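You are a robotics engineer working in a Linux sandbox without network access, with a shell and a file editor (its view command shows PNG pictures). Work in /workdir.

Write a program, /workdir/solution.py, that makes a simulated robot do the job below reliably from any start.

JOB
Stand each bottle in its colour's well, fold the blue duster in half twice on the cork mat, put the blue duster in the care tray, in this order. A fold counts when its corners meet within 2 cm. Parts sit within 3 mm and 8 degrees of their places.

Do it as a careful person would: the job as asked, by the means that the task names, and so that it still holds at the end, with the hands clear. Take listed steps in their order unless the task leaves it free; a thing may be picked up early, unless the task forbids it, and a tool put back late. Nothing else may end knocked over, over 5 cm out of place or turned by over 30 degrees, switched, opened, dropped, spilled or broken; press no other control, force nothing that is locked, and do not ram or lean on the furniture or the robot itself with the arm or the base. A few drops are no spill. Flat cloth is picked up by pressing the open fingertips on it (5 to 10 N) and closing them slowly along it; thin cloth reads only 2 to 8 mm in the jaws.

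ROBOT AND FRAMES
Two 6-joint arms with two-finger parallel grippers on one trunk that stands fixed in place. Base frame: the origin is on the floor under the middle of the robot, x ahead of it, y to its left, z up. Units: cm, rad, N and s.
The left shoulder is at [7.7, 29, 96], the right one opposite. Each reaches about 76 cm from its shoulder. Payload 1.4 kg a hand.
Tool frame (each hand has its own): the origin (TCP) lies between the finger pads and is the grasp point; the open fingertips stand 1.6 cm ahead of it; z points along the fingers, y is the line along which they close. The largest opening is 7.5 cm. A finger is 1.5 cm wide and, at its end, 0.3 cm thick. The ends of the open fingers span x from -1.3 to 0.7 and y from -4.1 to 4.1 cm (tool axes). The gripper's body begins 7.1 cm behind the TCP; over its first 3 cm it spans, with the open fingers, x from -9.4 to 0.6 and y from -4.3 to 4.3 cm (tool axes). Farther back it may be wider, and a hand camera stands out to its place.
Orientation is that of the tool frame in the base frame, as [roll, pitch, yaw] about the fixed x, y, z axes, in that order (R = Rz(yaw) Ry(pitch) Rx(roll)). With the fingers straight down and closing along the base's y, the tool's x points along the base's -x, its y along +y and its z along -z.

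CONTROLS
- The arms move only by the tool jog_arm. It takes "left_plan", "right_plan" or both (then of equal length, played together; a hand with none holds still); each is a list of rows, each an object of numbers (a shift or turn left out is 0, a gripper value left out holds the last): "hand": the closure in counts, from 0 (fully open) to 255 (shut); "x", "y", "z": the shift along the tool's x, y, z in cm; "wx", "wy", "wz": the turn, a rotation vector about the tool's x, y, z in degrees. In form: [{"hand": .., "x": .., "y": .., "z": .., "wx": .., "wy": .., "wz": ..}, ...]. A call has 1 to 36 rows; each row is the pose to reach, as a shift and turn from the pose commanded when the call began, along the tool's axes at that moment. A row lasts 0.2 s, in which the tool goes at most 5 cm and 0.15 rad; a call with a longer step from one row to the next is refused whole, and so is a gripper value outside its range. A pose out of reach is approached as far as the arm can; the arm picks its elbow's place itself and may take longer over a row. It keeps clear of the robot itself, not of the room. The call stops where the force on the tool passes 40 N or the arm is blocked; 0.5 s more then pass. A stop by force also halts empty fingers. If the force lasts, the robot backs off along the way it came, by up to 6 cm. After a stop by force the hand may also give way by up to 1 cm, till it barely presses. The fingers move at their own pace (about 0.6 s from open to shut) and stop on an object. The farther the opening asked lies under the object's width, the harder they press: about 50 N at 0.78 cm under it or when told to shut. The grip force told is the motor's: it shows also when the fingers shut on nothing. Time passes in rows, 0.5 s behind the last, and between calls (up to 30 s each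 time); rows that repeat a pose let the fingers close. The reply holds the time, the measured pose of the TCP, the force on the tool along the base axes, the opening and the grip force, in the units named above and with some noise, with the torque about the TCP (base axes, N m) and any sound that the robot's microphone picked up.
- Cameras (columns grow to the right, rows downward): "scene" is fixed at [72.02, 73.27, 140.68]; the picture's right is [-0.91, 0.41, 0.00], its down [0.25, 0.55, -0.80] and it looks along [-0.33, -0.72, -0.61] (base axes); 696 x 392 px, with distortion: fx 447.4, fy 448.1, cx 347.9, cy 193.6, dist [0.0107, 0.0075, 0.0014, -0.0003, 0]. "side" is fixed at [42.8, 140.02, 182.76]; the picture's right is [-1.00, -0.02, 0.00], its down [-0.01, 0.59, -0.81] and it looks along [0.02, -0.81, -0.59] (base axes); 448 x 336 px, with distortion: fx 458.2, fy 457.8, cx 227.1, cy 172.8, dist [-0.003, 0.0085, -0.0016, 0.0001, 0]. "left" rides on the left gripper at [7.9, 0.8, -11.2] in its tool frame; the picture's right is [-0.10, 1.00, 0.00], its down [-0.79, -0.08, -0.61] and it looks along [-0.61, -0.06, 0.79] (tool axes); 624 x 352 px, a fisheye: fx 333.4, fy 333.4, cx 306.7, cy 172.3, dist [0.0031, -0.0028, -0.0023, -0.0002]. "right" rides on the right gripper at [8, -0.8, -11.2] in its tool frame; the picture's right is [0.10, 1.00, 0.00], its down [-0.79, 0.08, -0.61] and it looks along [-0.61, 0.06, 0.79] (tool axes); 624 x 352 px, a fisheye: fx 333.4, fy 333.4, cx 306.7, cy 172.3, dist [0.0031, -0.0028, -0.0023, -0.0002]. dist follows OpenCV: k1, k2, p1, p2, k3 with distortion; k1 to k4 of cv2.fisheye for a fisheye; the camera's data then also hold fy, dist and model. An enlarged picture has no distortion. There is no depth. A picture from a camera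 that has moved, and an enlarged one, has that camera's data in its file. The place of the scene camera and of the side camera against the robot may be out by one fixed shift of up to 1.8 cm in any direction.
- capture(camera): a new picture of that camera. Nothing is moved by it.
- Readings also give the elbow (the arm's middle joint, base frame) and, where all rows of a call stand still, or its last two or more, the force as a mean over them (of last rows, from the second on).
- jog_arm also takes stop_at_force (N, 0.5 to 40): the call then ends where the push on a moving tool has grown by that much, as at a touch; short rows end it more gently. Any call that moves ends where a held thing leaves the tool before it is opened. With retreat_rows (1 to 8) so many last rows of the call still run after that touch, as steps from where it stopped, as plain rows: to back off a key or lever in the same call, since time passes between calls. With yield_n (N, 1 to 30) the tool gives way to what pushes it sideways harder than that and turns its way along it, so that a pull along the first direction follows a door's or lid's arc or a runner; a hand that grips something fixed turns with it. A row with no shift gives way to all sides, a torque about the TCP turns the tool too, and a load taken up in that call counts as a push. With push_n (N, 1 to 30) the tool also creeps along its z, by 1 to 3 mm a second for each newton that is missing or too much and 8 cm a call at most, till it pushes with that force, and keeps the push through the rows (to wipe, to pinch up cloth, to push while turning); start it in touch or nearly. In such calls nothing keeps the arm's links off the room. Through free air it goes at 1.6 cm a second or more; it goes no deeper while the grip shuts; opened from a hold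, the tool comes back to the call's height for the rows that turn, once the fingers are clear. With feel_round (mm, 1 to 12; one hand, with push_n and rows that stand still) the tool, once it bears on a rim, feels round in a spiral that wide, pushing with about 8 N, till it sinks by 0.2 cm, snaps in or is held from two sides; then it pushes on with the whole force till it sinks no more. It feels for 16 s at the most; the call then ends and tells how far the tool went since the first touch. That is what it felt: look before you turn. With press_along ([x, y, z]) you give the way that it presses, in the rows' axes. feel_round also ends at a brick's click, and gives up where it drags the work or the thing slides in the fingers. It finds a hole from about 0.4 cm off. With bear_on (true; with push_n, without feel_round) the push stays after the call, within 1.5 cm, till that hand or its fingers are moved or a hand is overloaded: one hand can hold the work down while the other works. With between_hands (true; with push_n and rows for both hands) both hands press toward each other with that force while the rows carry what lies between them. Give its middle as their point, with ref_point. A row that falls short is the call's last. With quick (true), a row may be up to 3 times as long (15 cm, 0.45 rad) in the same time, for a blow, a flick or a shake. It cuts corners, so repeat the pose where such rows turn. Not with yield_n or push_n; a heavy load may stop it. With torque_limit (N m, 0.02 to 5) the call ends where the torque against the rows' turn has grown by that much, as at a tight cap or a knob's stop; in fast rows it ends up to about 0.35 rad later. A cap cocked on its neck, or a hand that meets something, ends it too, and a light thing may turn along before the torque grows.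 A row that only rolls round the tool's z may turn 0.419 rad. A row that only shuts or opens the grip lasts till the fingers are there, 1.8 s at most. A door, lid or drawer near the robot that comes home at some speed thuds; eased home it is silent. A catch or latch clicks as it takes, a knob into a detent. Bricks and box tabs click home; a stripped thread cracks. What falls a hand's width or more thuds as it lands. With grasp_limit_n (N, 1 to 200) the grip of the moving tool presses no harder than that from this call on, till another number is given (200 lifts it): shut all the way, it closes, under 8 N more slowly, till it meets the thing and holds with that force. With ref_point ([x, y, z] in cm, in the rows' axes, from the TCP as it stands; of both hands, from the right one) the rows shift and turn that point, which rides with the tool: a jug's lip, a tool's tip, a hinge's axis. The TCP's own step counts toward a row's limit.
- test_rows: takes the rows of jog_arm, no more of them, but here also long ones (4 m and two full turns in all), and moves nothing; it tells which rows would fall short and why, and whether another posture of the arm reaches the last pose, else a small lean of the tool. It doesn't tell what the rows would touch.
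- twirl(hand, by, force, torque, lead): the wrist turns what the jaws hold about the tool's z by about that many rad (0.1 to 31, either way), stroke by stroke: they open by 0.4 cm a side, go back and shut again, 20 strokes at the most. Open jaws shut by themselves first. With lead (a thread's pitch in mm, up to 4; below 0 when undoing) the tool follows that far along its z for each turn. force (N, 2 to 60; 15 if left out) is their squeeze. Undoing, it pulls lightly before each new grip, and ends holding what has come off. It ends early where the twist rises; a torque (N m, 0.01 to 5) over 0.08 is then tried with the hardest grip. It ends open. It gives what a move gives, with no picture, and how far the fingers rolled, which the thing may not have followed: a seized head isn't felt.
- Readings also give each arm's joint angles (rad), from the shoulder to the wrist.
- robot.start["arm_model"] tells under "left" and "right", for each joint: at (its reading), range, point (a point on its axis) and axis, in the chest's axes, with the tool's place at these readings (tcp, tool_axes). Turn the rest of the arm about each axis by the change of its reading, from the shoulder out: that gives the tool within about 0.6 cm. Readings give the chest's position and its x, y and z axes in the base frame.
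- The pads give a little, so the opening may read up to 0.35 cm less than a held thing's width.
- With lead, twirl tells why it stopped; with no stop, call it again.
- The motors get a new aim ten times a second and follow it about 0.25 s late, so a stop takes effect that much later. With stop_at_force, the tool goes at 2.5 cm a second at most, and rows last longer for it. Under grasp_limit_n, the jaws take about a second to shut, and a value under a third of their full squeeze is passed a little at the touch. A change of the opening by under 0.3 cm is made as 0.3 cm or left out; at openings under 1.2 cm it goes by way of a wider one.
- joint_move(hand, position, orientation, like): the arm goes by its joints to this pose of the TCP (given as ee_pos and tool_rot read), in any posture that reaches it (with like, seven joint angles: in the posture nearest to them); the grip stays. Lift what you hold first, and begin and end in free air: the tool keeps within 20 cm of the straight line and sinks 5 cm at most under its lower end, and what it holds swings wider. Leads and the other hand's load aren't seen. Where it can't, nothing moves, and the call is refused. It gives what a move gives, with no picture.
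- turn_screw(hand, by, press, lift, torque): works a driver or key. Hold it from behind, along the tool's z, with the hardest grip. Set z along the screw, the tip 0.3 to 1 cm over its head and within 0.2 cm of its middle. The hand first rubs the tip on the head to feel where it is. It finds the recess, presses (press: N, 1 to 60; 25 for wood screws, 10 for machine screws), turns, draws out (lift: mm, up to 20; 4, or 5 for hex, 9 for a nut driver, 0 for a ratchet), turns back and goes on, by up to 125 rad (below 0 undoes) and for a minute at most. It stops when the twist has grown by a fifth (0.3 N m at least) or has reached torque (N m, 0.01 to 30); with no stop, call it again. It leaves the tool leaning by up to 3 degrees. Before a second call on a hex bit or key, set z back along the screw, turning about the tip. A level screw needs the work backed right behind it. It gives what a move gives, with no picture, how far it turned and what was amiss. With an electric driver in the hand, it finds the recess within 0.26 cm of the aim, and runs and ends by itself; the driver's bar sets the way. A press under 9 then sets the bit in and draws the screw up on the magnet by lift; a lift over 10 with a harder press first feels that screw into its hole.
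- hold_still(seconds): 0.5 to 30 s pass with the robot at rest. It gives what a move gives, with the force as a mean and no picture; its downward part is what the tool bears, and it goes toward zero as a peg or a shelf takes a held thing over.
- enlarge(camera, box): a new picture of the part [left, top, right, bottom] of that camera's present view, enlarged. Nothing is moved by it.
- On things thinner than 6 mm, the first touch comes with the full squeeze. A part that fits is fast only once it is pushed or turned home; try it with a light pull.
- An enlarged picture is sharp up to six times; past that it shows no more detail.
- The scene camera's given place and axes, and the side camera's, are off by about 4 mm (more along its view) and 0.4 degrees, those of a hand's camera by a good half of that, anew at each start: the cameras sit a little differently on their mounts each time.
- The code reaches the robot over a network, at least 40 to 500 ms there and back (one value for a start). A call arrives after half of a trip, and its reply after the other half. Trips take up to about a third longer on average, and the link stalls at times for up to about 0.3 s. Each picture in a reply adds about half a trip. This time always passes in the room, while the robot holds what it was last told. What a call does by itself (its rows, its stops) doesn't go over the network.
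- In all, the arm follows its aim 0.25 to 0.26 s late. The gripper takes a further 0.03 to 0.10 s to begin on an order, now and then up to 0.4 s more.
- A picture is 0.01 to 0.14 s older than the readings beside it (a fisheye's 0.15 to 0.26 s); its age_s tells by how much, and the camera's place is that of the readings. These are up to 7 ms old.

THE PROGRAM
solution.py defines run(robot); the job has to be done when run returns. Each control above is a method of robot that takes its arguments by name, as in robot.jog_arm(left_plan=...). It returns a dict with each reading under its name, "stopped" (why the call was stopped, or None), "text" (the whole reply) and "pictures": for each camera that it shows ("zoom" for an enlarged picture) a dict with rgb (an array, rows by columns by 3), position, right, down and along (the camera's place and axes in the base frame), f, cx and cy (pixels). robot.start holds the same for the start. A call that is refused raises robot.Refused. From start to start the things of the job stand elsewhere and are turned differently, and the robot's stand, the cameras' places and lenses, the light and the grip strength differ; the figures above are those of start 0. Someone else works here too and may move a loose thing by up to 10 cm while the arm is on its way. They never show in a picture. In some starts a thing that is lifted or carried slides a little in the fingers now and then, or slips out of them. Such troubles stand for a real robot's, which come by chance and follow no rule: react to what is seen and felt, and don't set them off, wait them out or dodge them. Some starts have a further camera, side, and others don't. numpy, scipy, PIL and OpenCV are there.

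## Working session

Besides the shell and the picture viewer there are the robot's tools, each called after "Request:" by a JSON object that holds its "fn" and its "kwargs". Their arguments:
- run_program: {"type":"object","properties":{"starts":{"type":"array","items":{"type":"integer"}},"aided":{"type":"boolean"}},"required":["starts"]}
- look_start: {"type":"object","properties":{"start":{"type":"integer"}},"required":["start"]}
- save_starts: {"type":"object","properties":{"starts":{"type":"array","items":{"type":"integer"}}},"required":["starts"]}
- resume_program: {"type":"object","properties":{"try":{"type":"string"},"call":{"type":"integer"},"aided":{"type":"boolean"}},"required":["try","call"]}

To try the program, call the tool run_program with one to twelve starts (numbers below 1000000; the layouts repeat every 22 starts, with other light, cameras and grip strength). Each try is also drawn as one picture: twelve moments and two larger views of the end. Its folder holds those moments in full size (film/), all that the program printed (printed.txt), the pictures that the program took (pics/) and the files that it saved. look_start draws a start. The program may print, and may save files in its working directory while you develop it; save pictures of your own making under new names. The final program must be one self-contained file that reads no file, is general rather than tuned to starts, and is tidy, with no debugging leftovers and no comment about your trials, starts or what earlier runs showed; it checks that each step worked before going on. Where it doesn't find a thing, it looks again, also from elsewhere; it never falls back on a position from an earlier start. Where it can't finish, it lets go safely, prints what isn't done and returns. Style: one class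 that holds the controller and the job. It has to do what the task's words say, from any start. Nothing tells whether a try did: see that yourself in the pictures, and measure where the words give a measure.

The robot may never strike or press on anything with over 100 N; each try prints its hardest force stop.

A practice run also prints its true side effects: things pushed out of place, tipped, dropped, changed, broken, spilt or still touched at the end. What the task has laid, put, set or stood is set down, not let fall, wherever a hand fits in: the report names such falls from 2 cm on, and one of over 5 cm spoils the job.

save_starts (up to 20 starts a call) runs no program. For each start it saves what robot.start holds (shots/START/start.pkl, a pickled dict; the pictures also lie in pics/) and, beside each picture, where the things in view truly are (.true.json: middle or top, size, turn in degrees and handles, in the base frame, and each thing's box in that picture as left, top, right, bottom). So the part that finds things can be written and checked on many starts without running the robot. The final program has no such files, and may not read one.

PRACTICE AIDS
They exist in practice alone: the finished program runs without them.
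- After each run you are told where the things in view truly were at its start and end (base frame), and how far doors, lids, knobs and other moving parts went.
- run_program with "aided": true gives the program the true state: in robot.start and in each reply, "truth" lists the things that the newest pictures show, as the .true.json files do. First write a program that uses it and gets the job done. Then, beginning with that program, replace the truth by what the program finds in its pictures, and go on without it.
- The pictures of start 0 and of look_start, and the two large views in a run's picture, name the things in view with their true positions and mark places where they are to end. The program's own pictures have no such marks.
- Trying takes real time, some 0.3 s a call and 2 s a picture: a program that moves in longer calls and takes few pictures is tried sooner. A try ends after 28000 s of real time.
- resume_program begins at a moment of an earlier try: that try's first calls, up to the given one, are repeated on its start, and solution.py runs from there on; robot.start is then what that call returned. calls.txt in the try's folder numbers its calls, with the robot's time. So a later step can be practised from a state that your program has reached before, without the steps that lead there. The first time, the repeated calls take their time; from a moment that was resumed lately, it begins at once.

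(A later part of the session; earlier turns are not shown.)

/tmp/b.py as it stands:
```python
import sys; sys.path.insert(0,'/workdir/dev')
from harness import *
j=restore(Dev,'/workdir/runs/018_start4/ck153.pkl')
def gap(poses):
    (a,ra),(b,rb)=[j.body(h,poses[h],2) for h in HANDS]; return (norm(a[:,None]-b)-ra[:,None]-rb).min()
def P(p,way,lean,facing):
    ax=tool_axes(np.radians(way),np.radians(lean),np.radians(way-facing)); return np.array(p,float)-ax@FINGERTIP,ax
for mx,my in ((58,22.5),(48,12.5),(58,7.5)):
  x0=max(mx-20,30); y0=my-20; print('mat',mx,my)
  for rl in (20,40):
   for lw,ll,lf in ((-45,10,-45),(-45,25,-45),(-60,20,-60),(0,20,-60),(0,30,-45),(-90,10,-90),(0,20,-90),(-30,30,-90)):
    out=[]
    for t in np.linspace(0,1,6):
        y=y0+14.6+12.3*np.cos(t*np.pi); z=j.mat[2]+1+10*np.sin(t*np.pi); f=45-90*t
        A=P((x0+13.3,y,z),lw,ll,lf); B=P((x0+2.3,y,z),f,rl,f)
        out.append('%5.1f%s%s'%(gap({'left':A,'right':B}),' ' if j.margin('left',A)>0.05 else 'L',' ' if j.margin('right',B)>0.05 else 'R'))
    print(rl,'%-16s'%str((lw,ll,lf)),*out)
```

View /tmp/s.png

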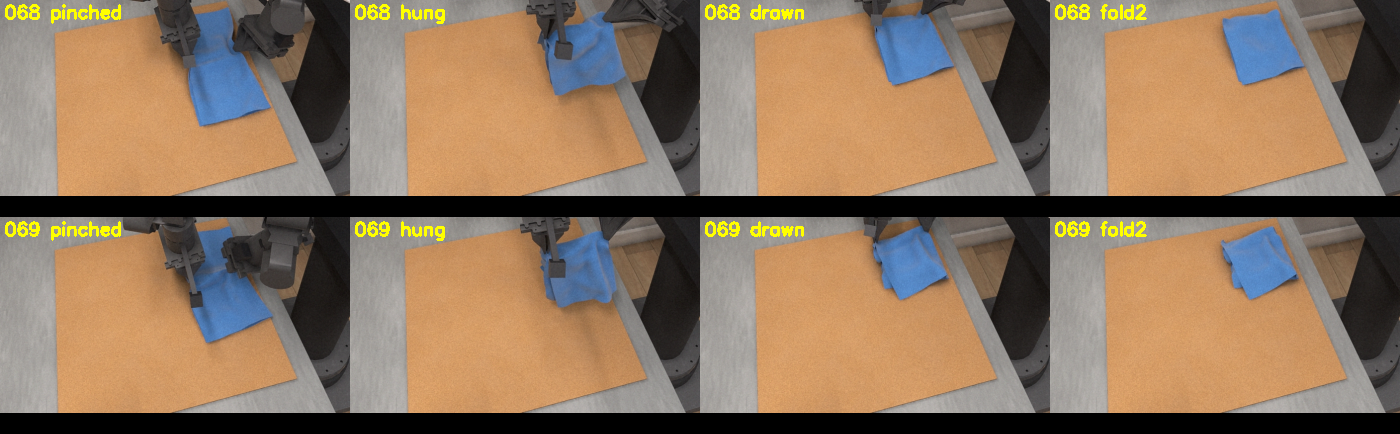

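```bash
cd /workdir; wc -l src/*.py dev/*.py; cat src/60_fold.py
```

```text
    88 src/00_head.py
   383 src/10_geom.py
    93 src/20_outline.py
   383 src/30_ctl.py
   350 src/40_bottles.py
   190 src/50_duster.py
   185 src/60_fold.py
    19 dev/armchk.py
    19 dev/armfit.py
    27 dev/armfit2.py
    27 dev/armfit3.py
    15 dev/b.py
    21 dev/callpics.py
    13 dev/chk.py
     7 dev/cp.py
   114 dev/ctl.py
    15 dev/dg.py
    20 dev/drift.py
    64 dev/e1.py
    90 dev/e2.py
    35 dev/edges.py
    17 dev/elbow.py
    14 dev/ex.py
    14 dev/exp.py
    10 dev/fc.py
    18 dev/feet.py
    15 dev/geo2.py
    98 dev/harness.py
  1672 dev/job.py
    52 dev/kin.py
    11 dev/kit.py
    20 dev/maps.py
    44 dev/mock.py
     8 dev/multi.py
     6 dev/ps.py
    17 dev/shorts.py
    11 dev/sum.py
    16 dev/t.py
    21 dev/tools.py
    19 dev/top.py
    13 dev/tray.py
     7 dev/why.py
  4261 total
    # ------------------------------------------------------------ opening and folding the duster

    def work_place(self):
        """Where the open duster's near right corner belongs: on the mat, with all in reach."""
        corner = rectangle(self.mat, self.mat_yaw, MAT_SIDE - 2.6)[0]
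        return np.array([max(corner[0], self.arms["right"].base[0] + 28), corner[1]])

    def hang(self, wishes):
        """Lift the duster clear of the mat, square it to the robot and pull it taut.

        Returns the span between the hands, or 0 if only one holds it."""
        tips = np.array([self.tip(hand) for hand in wishes])
        first, half = tips.mean(0), (tips[0] - tips[-1]) * [0.5, 0.5, 0]
        last = self.on_mat(self.work_place() + [-6, DUSTER_SIDE / 2], DUSTER_SIDE + 3.5)
        spin = UP * wrap(np.pi / 2 - bearing(half))
        self.lead({hand: [first + (last - first) * [part ** 2, part, np.sin(part * np.pi / 2)]
                          + side * turn(spin * part) @ half for part in (0.25, 0.5, 0.75, 1)]
                   for hand, side in zip(wishes, (1, -1))}, wishes)
        if self.holds_duster(*HANDS):
            half = np.array([0, 0.7 * DUSTER_SIDE, 0])
            self.lead({"left": [last + half], "right": [last - half]}, wishes, stop_at_force=6)
        return norm(self.tip("left") - self.tip("right")) * self.holds_duster(*HANDS)

    def draw_out(self, wishes):
        """Hang the duster up and draw it out over the mat, away from the robot, as far as what
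        hangs under the hands is long. Returns the starts of the hands' lanes."""
        span = self.hang(wishes) - 0.7
        if idle := [hand for hand in HANDS if not self.holds_duster(hand)]:
            self.travel({hand: self.lookout(hand, 0.1) for hand in idle}, FULL_OPENING)
        right = self.work_place() + [0, 9 if idle else np.clip((DUSTER_SIDE - span) / 2, -2, 5)]
        lanes = {"left": right + [0, 6 if idle else max(span, 18)], "right": right}
        lanes = {hand: lanes[hand] for hand in HANDS if hand not in idle}
        path = DRAW_BY_CORNER if idle else DRAW_BY_DIAGONAL if span > DUSTER_SIDE else DRAW_BY_EDGE
        self.sweep(lanes, AHEAD, path, wishes, 3.5)
        self.duster_place = self.work_place() + DUSTER_SIDE / 2
        return lanes

    def take_tip(self, hand, duster, cost, holding):
        """Pinch the best tip of the outline that the hand can reach. Tells whether there was one."""
        for tip in tips_by(duster, cost)[:3]:
            spots = {hand: spot_at_tip(duster, tip)}
            apart = all(norm(spots[hand].anchor - self.tip(other)[:2]) > 8 for other in holding)
            if stances := apart and self.pinch_stances(spots, holding):
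                self.planned(duster, spots)
                self.pinch(spots, stances, duster, 1.5)
                return True
        return False

    def spread(self, duster, keeper):
        """Hang the duster up by two tips and draw it out. Returns the hand that still holds it.

        What hangs lowest and then trails is a corner. The free hand takes that, and the other
        lets go in its turn, till the two hold the ends of one edge."""
        if keeper:
            hand, held = HANDS[keeper == "left"], self.tip(keeper)
            order = keeper, hand
            for again in (False, True):
                duster = self.survey_duster(keeper) if again else duster
                if (not self.take_tip(hand, duster, lambda p: p[:, 0] + 0.15 * abs(p[:, 1] - held[1]), [keeper])
                        or self.holds_duster(hand)):
                    break
        else:
            order = "right", "left"
            for hand, side in zip(order, (1, -1)):
                self.take_tip(hand, duster, lambda p: 0.5 * p[:, 0] + side * p[:, 1],
                              list(filter(self.holds_duster, HANDS)))
        holders = list(filter(self.holds_duster, HANDS))
        if not holders:
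            return None
        spin = wrap(np.pi / 2 - bearing(self.tip("left") - self.tip("right"))) * (len(holders) - 1)
        if len(holders) == 1:
            other = HANDS[holders == ["left"]]
            self.travel({other: self.lookout(other, 0.1)}, FULL_OPENING)
        self.draw_out({hand: upright(np.clip(self.stance(hand)[2] + spin, -1.2, 1.2)) for hand in holders})
        holders = list(filter(self.holds_duster, order))
        self.let_go(holders[:-1])
        return holders[-1] if holders else None

    def fold_in_half(self, duster, corners):
        """Hang the duster by two corners, draw it out, and bring them back onto the other two.

        Tells whether it came to that."""
        sides = dict(zip(HANDS, (1, -1)))
        spots = {hand: scoop(corner.place, corner.inward, facing=bearing(corner.inward) + sides[hand] * np.pi / 2)
                 for hand, corner in corners.items()}
        if not self.try_pinch(spots, duster):
            return False
        wishes = {hand: upright(side * 1.05) for hand, side in sides.items()}
        lanes = self.draw_out(wishes)
        self.stage("drawn")
        span = norm(lanes["left"] - lanes["right"]) if self.holds_duster(*HANDS) else 0
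        if abs(span - CORNERS_APART) > 1.7:
            return False
        self.sweep(lanes, AHEAD, [(21.5, 8), (17, 12.5), (11.5, 9), (4.7, 4.8)], wishes)
        under = {hand: self.sight_corner(hand, lanes[hand] + [-1.5, side * 1.8], unit([1, -side]), 4.0)
                 for hand, side in sides.items()}
        self.stage("hover")
        edge = under["left"].place - under["right"].place
        if not (self.holds_duster(*HANDS) and abs(norm(edge) - DUSTER_SIDE + 0.5) < 1.6
                and max(corner.wrong for corner in under.values()) < 0.06):
            self.sweep(lanes, AHEAD, [(11.5, 9), (17, 12.5), (21.5, 8), DRAW_BY_EDGE[-1]], wishes)
            return False
        along, middle = unit(edge), under["right"].place + edge / 2
        ahead = -across(along)
        lanes = {hand: middle + side * along * span / 2 for hand, side in sides.items()}
        wishes = {hand: upright(bearing(ahead) + side * np.pi / 4) for hand, side in sides.items()}
        for point in self.v["place1"]:
            self.sweep(lanes, ahead, [point], wishes, 1.5)
        self.stage("placed")
        self.release({hand: self.v["wipe1"] * unit(side * along - ahead) for hand, side in sides.items()}, self.v["open1"])
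        self.duster_place = middle + ahead * DUSTER_SIDE / 4
        return True

    def fold_strip(self, duster, box):
        """Take the halved duster by its right end and bring that onto the left end."""
        right = corner_of(duster, box.corner, unit(box.ahead + box.left)).place
        left = corner_of(duster, box.corner + box.size[1] * box.left, unit(box.ahead - box.left)).place
        ahead, facing = box.ahead, bearing(box.ahead)
        spine = box.corner + (box.size[0] - 2) * ahead
        if not (self.try_pinch({"right": scoop(right, unit(ahead + box.left), 3.7, 5, facing - np.pi / 4)}, duster, 1.5)
                and self.try_pinch({"left": scoop(spine, box.left, 3.1, 5, facing)}, duster, 1.5, ["right"])):
            return
        offsets = {"left": (spine - right) @ ahead + 0.7, "right": 2.3}
        wishes = dict.fromkeys(HANDS, np.r_[-0.5 * box.left, facing])

        def carry(path, stances):
            self.sweep({"left": left + offsets["left"] * ahead + 0.7 * -box.left,
                        "right": left + offsets["right"] * ahead}, -box.left, path, stances)

        carry([(21.5, 8), (17, 13)], {hand: (wishes[hand] + self.stance(hand)) / 2 for hand in HANDS})
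        self.stage("apex")
        carry([(12.5, 9.5), (8.0, 5.7)], wishes)
        seen = self.sight_corner("right", left, unit(ahead - box.left), 2.0)
        self.stage("hover2")
        if seen.wrong < 0.06:
            left = seen.place
        carry([self.v["place2"]], wishes)
        self.stage("placed2")
        self.release(dict.fromkeys(HANDS, 4.5 * box.left))
        self.duster_place = left + (ahead - box.left) * DUSTER_SIDE / 4

    def stow(self, duster, box):
        """Take the folded duster by its last crease and draw it over the rim into the tray."""
        crease = box.corner + box.ahead * box.size[0] * self.v["part3"]
        if not self.try_pinch({"right": scoop(crease, box.left, self.v["bite3"], 5, bearing(box.ahead))}, duster, 1.5):
            return
        start = self.tip("right")[:2]
        self.sweep({"right": start}, -box.left, [(3, 3), (9, 6)], {"right": self.stance("right")})
        self.find_tray([self.look(name) for name in self.fixed])
        self.stage("lifted3")
        way = -across(direction(self.tray.yaw))
        wishes = {"right": upright(self.tray.yaw)}
        self.sweep({"right": self.tray.bed}, way, [(-12, 6)], wishes)
        self.sweep({"right": self.tray.bed}, way, [(-7.5, 5), (-4, 2.6), (self.v["end3"], 2.2)], wishes)
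        self.duster_place = self.tray.bed
        self.stage("in3")
        self.release({"right": self.v["wipe3"] * way}, 3.0)
        self.stage("done3")
        return True

    def fold_and_stow_duster(self):
        folds, keeper = 0, None
        for _ in range(self.rounds):
            if not keeper:
                self.let_go(HANDS)
            duster = self.survey_duster(keeper)
            box = box_of(duster)
            self.note("BOX", folds, keeper, box.corner - self.mat[:2], np.degrees(bearing(box.ahead)), box.size, box.filled)
            if keeper and duster.area > 0.7 * DUSTER_SIDE ** 2 and not clean_edge(duster):
                keeper = None
            elif folds == 2 and abs(box.size - HALF_SIDE).max() < 2.5:
                self.save()
                if self.stow(duster, box):
                    return
            elif folds and abs(box.size - [HALF_SIDE, DUSTER_SIDE - 0.5]).max() < 2:
                self.save()
                self.fold_strip(duster, box)
                folds = 2
            elif not folds and (corners := clean_edge(duster)):
                self.let_go(HANDS)
                self.save()
                folds, keeper = int(self.fold_in_half(duster, corners)), None
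            else:
                folds, keeper = 0, self.spread(duster, keeper)
        raise Unfinished("the duster could not be folded and put in the tray")
```

```bash
cd /workdir; cat dev/e2.py; cat dev/harness.py; cat dev/b.py; cat dev/build.sh; cat dev/e1.py
```

```text
import sys; sys.path.insert(0,'/workdir/dev')
from harness import *
def ridge(place,closing,width=4.5,facing=None): return SimpleNamespace(anchor=place,inward=closing,width=width,facing=facing,slide=0.,step=0.,lead=0.,push=7)
class X(Dev):
    def spread4(s,tag):
        k=s.corners(False); d=norm(k[:,None,:2]-k[None,:,:2])
        s.note('EXP',tag,(k-s.mat).round(1).tolist(),'pair d',np.sort(d[np.triu_indices(4,1)]).round(1))
    def pic(s,name,size=MAT_SIDE,at=None):
        s.stage(name,at=at,size=size); s.spread4(name)
    def true_flat(s):
        k=s.corners(False)[:,:2]; near=np.argsort(k[:,0])[:2]; l,r=sorted(near,key=lambda i:-k[i,1]); return k[l],k[r]
    def fold1(s,duster,v):
        c=clean_edge(duster); s.note('EXP seen-true',*[c[h].place-t for h,t in zip(HANDS,s.true_flat())])
        along=unit(c['left'].place-c['right'].place); ahead=-across(along); sides=dict(zip(HANDS,(1,-1)))
        spots={h:ridge(c[h].place+ahead*v.get('mid',14.75)-sides[h]*along*v.get('inset',2),ahead,v.get('width',4.5),bearing(ahead)+v.get('face',(1,1))[sides[h]<0]*np.pi/2) for h in HANDS}
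        if not s.try_pinch(spots,duster): s.note('EXP no pinch'); return
        s.pic('pinched')
        span=norm(s.tip('left')-s.tip('right')); right=s.work_place()+[0,(DUSTER_SIDE-span)/2]; lanes={'left':right+[0,span],'right':right}
        face={h:s.stance(h)[2]-bearing(ahead) for h in HANDS}; face={h:np.pi/2*np.sign(f) for h,f in face.items()}
        s.sweep(lanes,AHEAD,[(16,9),(17,17.5)],{h:upright(face[h]) for h in HANDS},3); s.pic('hung')
        s.sweep(lanes,AHEAD,[(15,14),(10,8),(5,4),(1,2.5)],{h:np.r_[v.get('lean',.5),0,face[h]] for h in HANDS},3); s.pic('drawn')
        s.release({h:-v.get('wipe',1.5)*AHEAD for h in HANDS},3.0); s.duster_place=s.work_place()+[7,15]
        d=s.survey_duster(); b=box_of(d); s.note('EXP box',b.size,b.filled); s.pic('fold1'); s.save(); return d
    def fold2(s,duster,v):
        b=box_of(duster); centre=b.corner+b.ahead*(b.size[0]/2+v.get('dx',0))+b.left*b.size[1]/2
        if not s.try_pinch({'right':ridge(centre,b.left,v.get('width',5),bearing(b.ahead))},duster): s.note('EXP no pinch'); return
        s.pic('pinched'); lanes={'right':centre}
        s.sweep(lanes,b.left,[(1,9),(4,17.5)],{'right':upright(bearing(b.ahead))},3); s.pic('hung')
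        s.sweep(lanes,b.left,[(2,14),(-3,8),(-8,4),(-12,2.8)],{'right':np.r_[v.get('lean',.5)*b.left,bearing(b.ahead)]},3); s.pic('drawn')
        s.release({'right':-1.5*b.left},3.0); s.duster_place=centre-5*b.left
        d=s.survey_duster(); b=box_of(d); s.note('EXP box',b.size,b.filled); s.pic('fold2'); s.save(); return d
    def page(s,duster,v):
        b=box_of(duster); mid=b.corner+b.ahead*b.size[0]*v.get('part',.5); face=bearing(b.ahead); s.travel({'left':s.lookout('left',.3)})
        if not s.try_pinch({'right':scoop(mid,b.left,v.get('bite',3),v.get('width',4.5),face,v.get('step',.3),v.get('lead',1.2),5)},duster,1.5): s.note('EXP no pinch'); return
        s.pic('pinched'); lanes={'right':mid+b.left*b.size[1]}; w={'right':np.r_[v.get('lean',-.5)*b.left,face]}
        s.sweep(lanes,-b.left,[(21.5,8),(17,13)],{'right':upright(face)}); s.pic('apex')
        s.sweep(lanes,-b.left,[(12.5,9.5),(8,5.7),v.get('place',(3,3.2))],w); s.pic('placed')
        s.release({'right':4.5*b.left}); s.duster_place=mid+22*b.left
        d=s.survey_duster(); b=box_of(d); s.note('EXP box',b.size,b.filled); s.pic('fold2'); s.save(); return d
    def tent(s,duster,v):
        b=box_of(duster); near=b.corner+b.left*b.size[1]/2; far=near+b.ahead*b.size[0]; face=bearing(b.ahead); bite=v.get('bite',2.3)
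        fs=v.get('face',(-1,1)); s.travel({'left':s.lookout('left',.5)})
        first=scoop(far,-b.ahead,bite,3.8,face+fs[0]*np.pi/2,.3,1.2,5)
        second=ridge(near+1.2*b.ahead,b.left,4,face) if v.get('ridge') else scoop(near,b.ahead,bite,3.8,face+fs[1]*np.pi/2,.3,1.2,5)
        if not (s.try_pinch({'right':second},duster,1.5) and s.try_pinch({'left':first},duster,1.5,['right'])): s.note('EXP no pinch'); return
        s.pic('pinched'); lanes={'right':near+(1.2 if v.get('ridge') else bite-.5)*b.ahead,'left':far-(bite-.5)*b.ahead}
        w={'left':np.r_[-.4*b.ahead,face+fs[0]*np.pi/2],'right':np.r_[.4*b.ahead,second.facing]}
        s.sweep(lanes,b.left,[(1,9),(6,17.5)],w,3); s.pic('hung')
        s.sweep(lanes,b.left,[(4,14),(-1,8),(-6,4),(-10,2.8)],{h:w[h]+np.r_[v.get('lean',.4)*b.left,0] for h in w},3); s.pic('drawn')
        s.release({'right':-3*b.ahead,'left':3*b.ahead},3.0); s.duster_place=(near+far)/2-3*b.left
        d=s.survey_duster(); b=box_of(d); s.note('EXP box',b.size,b.filled); s.pic('fold2'); s.save(); return d
    def slow(s,duster,v):
        b=box_of(duster); mid=b.corner+b.ahead*v.get('x',1.3); face=bearing(b.ahead); h='right'
        spot=scoop(mid,b.left,v.get('bite',3),v.get('width',4.5),face,v.get('step',0))
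        def shot(tag):
            time.sleep(.35); s.robot.enlarge(camera=h,box=[176,70,436,216]); s.note('STAGE',tag); s.spread4(tag); s.note('EXP tip',s.tip(h)-s.on_mat(spot.anchor),np.degrees(s.stance(h)),s.opening(h),s.state['right_contact_force'])
        jog=s.jog
        def slowjog(plans,**o):
            if 'push_n' not in o: return jog(plans,**o)
            rows=plans[h]; o['push_n']=v.get('push',7); vec=lambda r:np.array([r[k] for k in('x','y','z','wx','wy','wz')]); base=np.zeros(6); cuts=[0,6,9,11,len(rows)]
            for a,c in zip(cuts,cuts[1:]):
                jog({h:[dict(zip(('x','y','z','wx','wy','wz'),(vec(r)-base).tolist()),hand=r['hand']) for r in rows[a:c]]},bear_on=True,**o); base=vec(rows[c-1]); shot('row%d'%c)
        s.jog=slowjog; s.try_pinch({h:spot},duster,1.5); shot('lifted'); s.shift(h,5*UP); shot('high')
    def two(s,duster,v):
        b=box_of(duster); face=bearing(b.ahead); mid=b.corner+b.ahead*b.size[0]*v.get('part',.35)
        for h,rim,inw in(('right',mid,b.left),('left',mid+b.left*b.size[1],-b.left)):
            if h=='left':
                s.travel({'right':s.lookout('right',.1)},7.5); duster=s.look_at_duster(); b=box_of(duster); rim=b.corner+b.ahead*b.size[0]*v.get('part',.35)+b.left*b.size[1]
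            spot=scoop(rim,inw,v.get('bite',3.3),v.get('width',4.5),face,v.get('step',.3),v.get('lead',1.2),v.get('push',5))
            def shot(tag):
                time.sleep(.35); s.robot.enlarge(camera=h,box=[150,60,460,234]); s.note('STAGE',tag+h); s.note('EXP',tag,h,'tip',s.tip(h)-s.on_mat(spot.anchor),np.degrees(s.stance(h)),s.opening(h))
            s.try_pinch({h:spot},duster,0.5); shot('lifted'); s.shift(h,6*UP); shot('high'); s.spread4('high'); s.shift(h,-6*UP); s.release({h:0*inw},4.5)
    def shot(s,h,tag):
        time.sleep(.35); s.robot.enlarge(camera=h,box=[150,60,460,234]); s.note('STAGE',tag); s.spread4(tag); s.note('EXP tip',s.tip(h)-s.mat,s.opening(h))
    def iron(s,duster,v):
        h='left'; k=s.corners(False); c=k[k[:,2].argmax(),:2]; st={h:upright(0)}; y=np.array([0,1.])
        s.travel({'right':s.lookout('right',.1)})
        s.travel(s.hover({h:c-[.6,3]},7,st),0); s.shot(h,'before')
        s.lead({h:[s.on_mat(c-[.6,3],v['z']),s.on_mat(c+[-.6,v['to']],v['z'])]},st,1.); s.shot(h,'stroked')
        if v.get('push'):
            ax=s.pose(h)[1]; s.jog({h:[make_row(-UP@ax*d) for d in(.5,1,1.5,1.5,1.5,1.5,1.5,1.5,1.5,1.5,1.5)]},push_n=v['push'],press_along=(-UP@ax).tolist(),bear_on=True); s.shot(h,'pressed')
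        s.shift(h,7*UP); s.shot(h,'after')
def run(robot):
    ck,what,v=pop(); j=restore(X,'/workdir/runs/'+ck,robot)
    def f():
        d=j.look_at_duster(); j.spread4('begin')
        for w in what.split(','):
            d=getattr(j,w)(d,v)
            if d is None: break
    guarded(j,f)
import sys,pickle,time,traceback,os; sys.path.insert(0,'/workdir/dev')
from job import *
np.set_printoptions(precision=2,suppress=True,linewidth=200)
def fmt(v):
    if isinstance(v,(float,np.floating)): return f'{v:.2f}'
    if isinstance(v,dict): return '{'+', '.join(f'{k}: {fmt(x)}' for k,x in v.items())+'}'
    if isinstance(v,(tuple,list)): return '('+', '.join(fmt(x) for x in v)+')'
    return str(v)
class Spy:
    def __init__(s,robot,n=0):
        s.r=robot; s.start=robot.start; s.Refused=robot.Refused; s.n=n; s.truth={}; s.f=open('log.txt','w'); s.t=0; s.see(robot.start); s.calls=[('start',{},{k:v for k,v in robot.start.items() if k!='pictures'})]
    def see(s,rep):
        for t in rep.get('truth') or []: s.truth[t['name']]=dict(s.truth.get(t['name'],{}),**t,n=s.n)
    def __getattr__(s,name):
        def call(**k):
            s.n+=1
            rep=getattr(s.r,name)(**k); s.see(rep); s.t=rep.get('t',s.t)
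            s.calls.append((name,k,{a:b for a,b in rep.items() if a!='pictures'}))
            if name in('capture','enlarge'): s.f.write(f"  #{s.n} {name} {k['camera']}\n")
            else:
                hs=[h for h in HANDS if h+'_plan' in k or k.get('hand')==h] or HANDS
                o={a:b for a,b in k.items() if not a.endswith('_plan') and a!='press_along'}
                s.f.write(f"  #{s.n} t{rep.get('t')} {name} n={len(k.get(hs[0]+'_plan',[]))} {o or ''} "+' | '.join(f"{h[0]} {rep[h+'_ee_pos']} F{rep[h+'_contact_force']} w{rep[h+'_gripper_width']}" for h in hs)+(f" STOP {rep['stopped']}" if rep.get('stopped') else '')+''.join(' SHORT '+l[:5]+l[l.find('(row'):][:110] for l in rep['text'].split('\n') if 'out of reach' in l)+''.join(' LEANT '+l[:150] for l in rep['text'].split('\n') if 'leant' in l)+''.join(' SND '+l for l in rep['text'].split('\n') if 'sound' in l.lower() or 'hear' in l.lower())+'\n')
            s.f.flush(); return rep
        return call
class Dev(CareKitJob):
    def note(s,*v):
        s.robot.f.write(' '.join(fmt(x) for x in v)+'\n'); s.robot.f.flush()
    def T(s,name,key='centre'):
        return np.array(s.robot.truth[name][key],float)+s.off
    def get_bearings(s):
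        super().get_bearings()
        s.off=s.mat-np.array(s.robot.truth['cork mat']['top']) if 'cork mat' in s.robot.truth else np.zeros(3)
    def corners(s,say=True):
        t=s.robot.truth['blue duster']; k=np.array(t['own_corners'])+s.off
        if say: s.note('TRUE corners',(k-s.mat).round(1).tolist(),'open',t.get('lies_open'),'top',t.get('top_z'),'sides',norm(k-np.roll(k,-1,0)).round(1),'n',t['n'])
        return k
    def look_at_duster(s,*a,**k):
        m=super().look_at_duster(*a,**k)
        if m is not None and 'blue duster' in s.robot.truth:
            s.note('MAP',s.robot.n,'area',m.area,'hidden',m.hidden); s.dump_map(m,s.corners())
        elif m is not None: s.note('MAP',s.robot.n,'area',m.area,'hidden',m.hidden); s.dump_map(m,None)
        return m
    def dump_map(s,m,k):
        tops=[np.nan_to_num(sample(v.rgb,project(v,at_height(plane_grid(m.grid[170,170],34,.1),s.mat[2]+.1)))).clip(0,255).astype(np.uint8) for v in m.views]
        s.last_map=f'map{s.robot.n:03d}.pkl'
        pickle.dump(dict(mask=np.packbits(m.mask),unseen=np.packbits(m.mask),shape=m.mask.shape,mat=np.r_[m.grid[170,170],s.mat[2]],corners=k,cams=[(v.name,v.position) for v in m.views],tops=[cv2.imencode('.jpg',t,[1,95])[1] for t in tops],truth=s.robot.truth.get('blue duster')),open(f'map{s.robot.n:03d}.pkl','wb'))
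    def planned(s,m,spots):
        d=pickle.load(open(s.last_map,'rb')); d['spots']={**d.get('spots',{}),**{h:dict(vars(p),place=p.anchor-p.inward*p.width/2) for h,p in spots.items()}}; pickle.dump(d,open(s.last_map,'wb'))
    def grips(s,tag,hands):
        if 'blue duster' not in s.robot.truth: return
        k=s.corners(False)
        s.note(tag,*[f"{h} w{s.opening(h)} corner{norm(k-s.tip(h)).argmin()} d{norm(k-s.tip(h)).min():.1f}" for h in hands])
    def pinch(s,spots,*a,**k):
        ok=super().pinch(spots,*a,**k); s.note('PINCH',ok,*[f'{h} w{s.opening(h)}' for h in spots]); return ok
    def snap(s,name='scene',hands=HANDS,drop=36):
        p=np.array([s.tip(h) for h in hands]); s.look_closer(name,np.r_[p+[0,5,5],p+[0,-5,5],p+[0,5,-drop],p+[0,-5,-drop]])
    def hang(s,*a):
        r=super().hang(*a); s.grips('HUNG span %.1f'%r,a[0]); return r
    def stage(s,name,cam='scene',at=None,size=MAT_SIDE):
        at=s.tray.bed if name in('in3','done3') else at
        s.look_closer(cam,at_height(rectangle(s.mat if at is None else at,0,size),s.mat[2]))
        s.note('STAGE',name,s.robot.n,*[(s.tip(h)-s.mat).round(1) for h in HANDS])
        if 'blue duster' in s.robot.truth: s.corners()
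    def save(s,tag=''):
        d={k:v for k,v in s.__dict__.items() if k!='robot' and not callable(v)}
        d=pickle.loads(pickle.dumps(d))
        for v in list(d['views'].values()): v.rgb=v.rgb.astype(np.float16)
        for l in d['edges_seen'].values():
            for v,e in l:
                if not any(v is w for w in d['views'].values()): v.rgb=None
        d['state']={k:v for k,v in d['state'].items() if k!='pictures'}
        pickle.dump((d,s.robot.n,s.robot.truth),open(f'ck{s.robot.n}{tag}.pkl','wb')); s.note('CHECKPOINT',s.robot.n,tag)
def restore(cls,fn,robot=None):
    d,n,truth=pickle.load(open(fn,'rb')); j=cls.__new__(cls); j.__dict__.update(d)
    for v in j.views.values(): v.rgb=v.rgb.astype(np.float32)
    if robot is not None: j.robot=Spy(robot,n); j.robot.truth={**truth,**j.robot.truth}; j.state=robot.start if 'left_ee_pos' in robot.start else j.state
    else: j.robot=SimpleNamespace(truth=truth,f=sys.stdout,n=n)
    return j
def guarded(job,f):
    t=time.time()
    try: f(); job.note('END ok',job.robot.t,time.time()-t)
    except Exception: job.note(traceback.format_exc()); print(traceback.format_exc()[-70:])
    pickle.dump(job.robot.calls,open('calls.pkl','wb'))

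def resume(cls,robot,table):
    st=int(os.getcwd().split('start')[-1].split('_')[0]); return restore(cls,'/workdir/runs/'+table[st],robot)

def start_no(): return int(os.getcwd().split('start')[-1].split('_')[0])

def pop():
    q=open('/workdir/queue.txt').read().strip().split('\n'); open('/workdir/queue.txt','w').write('\n'.join(q[1:])+'\n'); return eval(q[0])

def close(j,h,tag,size=5):
    p=j.tip(h); ax=j.pose(h)[1]; j.views[h].tool=j.reading(h)
    pic=j.robot.enlarge(camera=h,box=[200,90,420,214]) if h=='left' else j.robot.enlarge(camera=h,box=[196,90,416,214])
    k=j.corners(False); d=k-p; near=np.argsort(norm(d)); near=[i for i in near if norm(d[i])<7]
    u=unit(ax[:2,1]); j.note('STAGE',tag,'w',j.opening(h),'tip',(p-j.mat).round(1),*[f'c{i} y{d[i,:2]@u:.1f} x{d[i,:2]@across(u):.1f} z{k[i,2]-j.mat[2]:.1f}' for i in sorted(near)])
import sys; sys.path.insert(0,'/workdir/dev')
from harness import *
def variant(st):
    v=dict(place1=[(3.3,2.8)],wipe1=4.0,open1=2.5,place2=(3.3,3.2),part3=0.5,bite3=3.2,end3=5.5,wipe3=2.0)
    if st%2: v.update(place1=[(2.6,2.2),(2.4,1.0)],wipe1=0.,open1=4.5)
    if st%4>=2: v.update(part3=0.33)
    return v
def run(robot):
    j=Dev(Spy(robot)); st=start_no(); j.rounds=10; j.v=variant(st); j.note('VARIANT',j.v)
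    def f():
        j.get_bearings()
        try: j.stand_bottles()
        except Unfinished as e: j.note('BOTTLES',str(e)); return
        j.fold_and_stow_duster()
    guarded(j,f)
cd /workdir; cat src/*.py > dev/job.py
import sys; sys.path.insert(0,'/workdir/dev')
from harness import *
VAR={ # grip, d, z, lean outward, opening, wipe
 'A1':('A',2.4,1.0,0,4.5,0),'A2':('A',3.3,2.8,0,2.5,4),'A3':('A',2.8,2.5,0.6,4.5,0),'A4':('A',3.3,3.0,0,5.5,0),'A5':('A',3.3,3.2,-0.5,2.5,4.5),
 'B1':('B',2.0,1.0,0,5.0,0),'B2':('B',2.5,2.2,0,4.0,0)}
class X(Dev):
    def trial(s,duster,corners,name):
        grip,d,z,lean,op,wipe=VAR[name]; sides=dict(zip(HANDS,(1,-1))); s.note('TRIAL',name); rec=dict(name=name,mat=s.mat.copy()); s.recs.append(rec)
        def snap(tag,hands=None):
            if hands is not None: s.look_at_duster(hands); rec[tag+'_map']=s.last_map
            else: s.look_closer('scene',at_height(rectangle(s.mat,0,MAT_SIDE),s.mat[2]))
            rec[tag]=dict(k=s.corners(hands is None),tips=np.array([s.tip(h) for h in HANDS]),w=[s.opening(h) for h in HANDS],n=s.robot.n,st=[s.stance(h) for h in HANDS])
            pickle.dump(s.recs,open('recs.pkl','wb')); return rec[tag]['k']
        rec['before']=dict(k=s.corners(False),seen=[corners[h].place for h in HANDS],wrong=[corners[h].wrong for h in HANDS])
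        if grip=='A': spots={h:scoop(c.place,c.inward,facing=bearing(c.inward)+sides[h]*np.pi/2) for h,c in corners.items()}; face=1.05,np.pi/4
        else:
            spots={h:SimpleNamespace(anchor=c.place+2.7*c.inward,inward=across(c.inward),width=5.5,facing=bearing(c.inward),slide=0.) for h,c in corners.items()}; face=-0.3,-0.6
        if not s.try_pinch(spots,duster): return None
        wishes={h:upright(side*face[0]) for h,side in sides.items()}
        span=s.hang(wishes)-0.7
        if not 22<span<29: s.draw_out(wishes); return None
        more=np.clip(37.5-s.work_place()[0],0,3)
        right=s.work_place()+[more,(DUSTER_SIDE-span)/2]; lanes={'left':right+[0,span],'right':right}
        s.sweep(lanes,AHEAD,DRAW_BY_EDGE,wishes,3.5); s.duster_place=s.work_place()+DUSTER_SIDE/2
        k=snap('drawn',())
        if not s.holds_duster(*HANDS): return None
        top=[norm(k-s.tip(h)).argmin() for h in HANDS]; low=sorted(set(range(4))-set(top),key=lambda i:-k[i,1]); rec['top'],rec['low']=top,low
        if len(low)!=2: return None
        edge=k[low[0],:2]-k[low[1],:2]
        if norm(edge)<26: return None
        along=unit(edge); ahead=-across(along); middle=k[low[1],:2]+edge/2
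        lanes={h:middle+side*along*span/2 for h,side in sides.items()}; rec['frame']=middle,ahead,along
        out={h:unit(side*along-ahead) for h,side in sides.items()}
        final={h:np.r_[lean*out[h],bearing(ahead)+side*face[1]] for h,side in sides.items()}
        s.sweep(lanes,ahead,[(18.5,9),(13,13),(7,9.5),(d-1.5,4.5)],{h:upright(final[h][2]) for h in HANDS})
        snap('hover',HANDS)
        s.sweep(lanes,ahead,[(d-4.3,max(z,2.2))]+([(d-4.5,z)] if z<2 else []),final,1.5)
        snap('placed',HANDS)
        s.release({h:wipe*out[h] for h in HANDS},op)
        s.duster_place=middle+ahead*6
        duster=s.survey_duster(); k=s.corners(False); rec['done']=dict(k=k,n=s.robot.n); rec['done_map']=s.last_map
        pickle.dump(s.recs,open('recs.pkl','wb'))
        corners={h:corner_of(duster,k[i,:2]+0.5*out[h],-out[h],3.5) for h,i in zip(HANDS,top)}
        s.note('RESULT',name,'top edge',norm(k[top[0]]-k[top[1]]),*[((k[a]-k[b])[:2]@np.c_[ahead,along]).round(1) for a,b in zip(top,low)],[c.wrong for c in corners.values()])
        return (duster,corners) if max(c.wrong for c in corners.values())<0.3 else None
    def experiment(s,st,until):
        keeper=None; s.recs=[]; names=list(VAR); n=st*3; ready=None
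        while s.robot.t<until:
            if not ready:
                if not keeper: s.let_go(HANDS)
                duster=s.survey_duster(keeper); box=box_of(duster)
                s.note("BOX",0,keeper,box.corner-s.mat[:2],np.degrees(bearing(box.ahead)),box.size,box.filled)
                if corners:=clean_edge(duster): s.let_go(HANDS); keeper=None; ready=duster,corners
                elif keeper and duster.area>0.7*DUSTER_SIDE**2: keeper=None
                else: keeper=s.spread(duster,keeper)
            if ready: n+=1; ready=s.trial(*ready,names[n%len(names)])
def run(robot):
    j=X(Spy(robot)); st=start_no()
    def f():
        j.get_bearings()
        try: j.stand_bottles()
        except Unfinished as e: j.note('BOTTLES',str(e))
        j.experiment(st,720)
    guarded(j,f)
```

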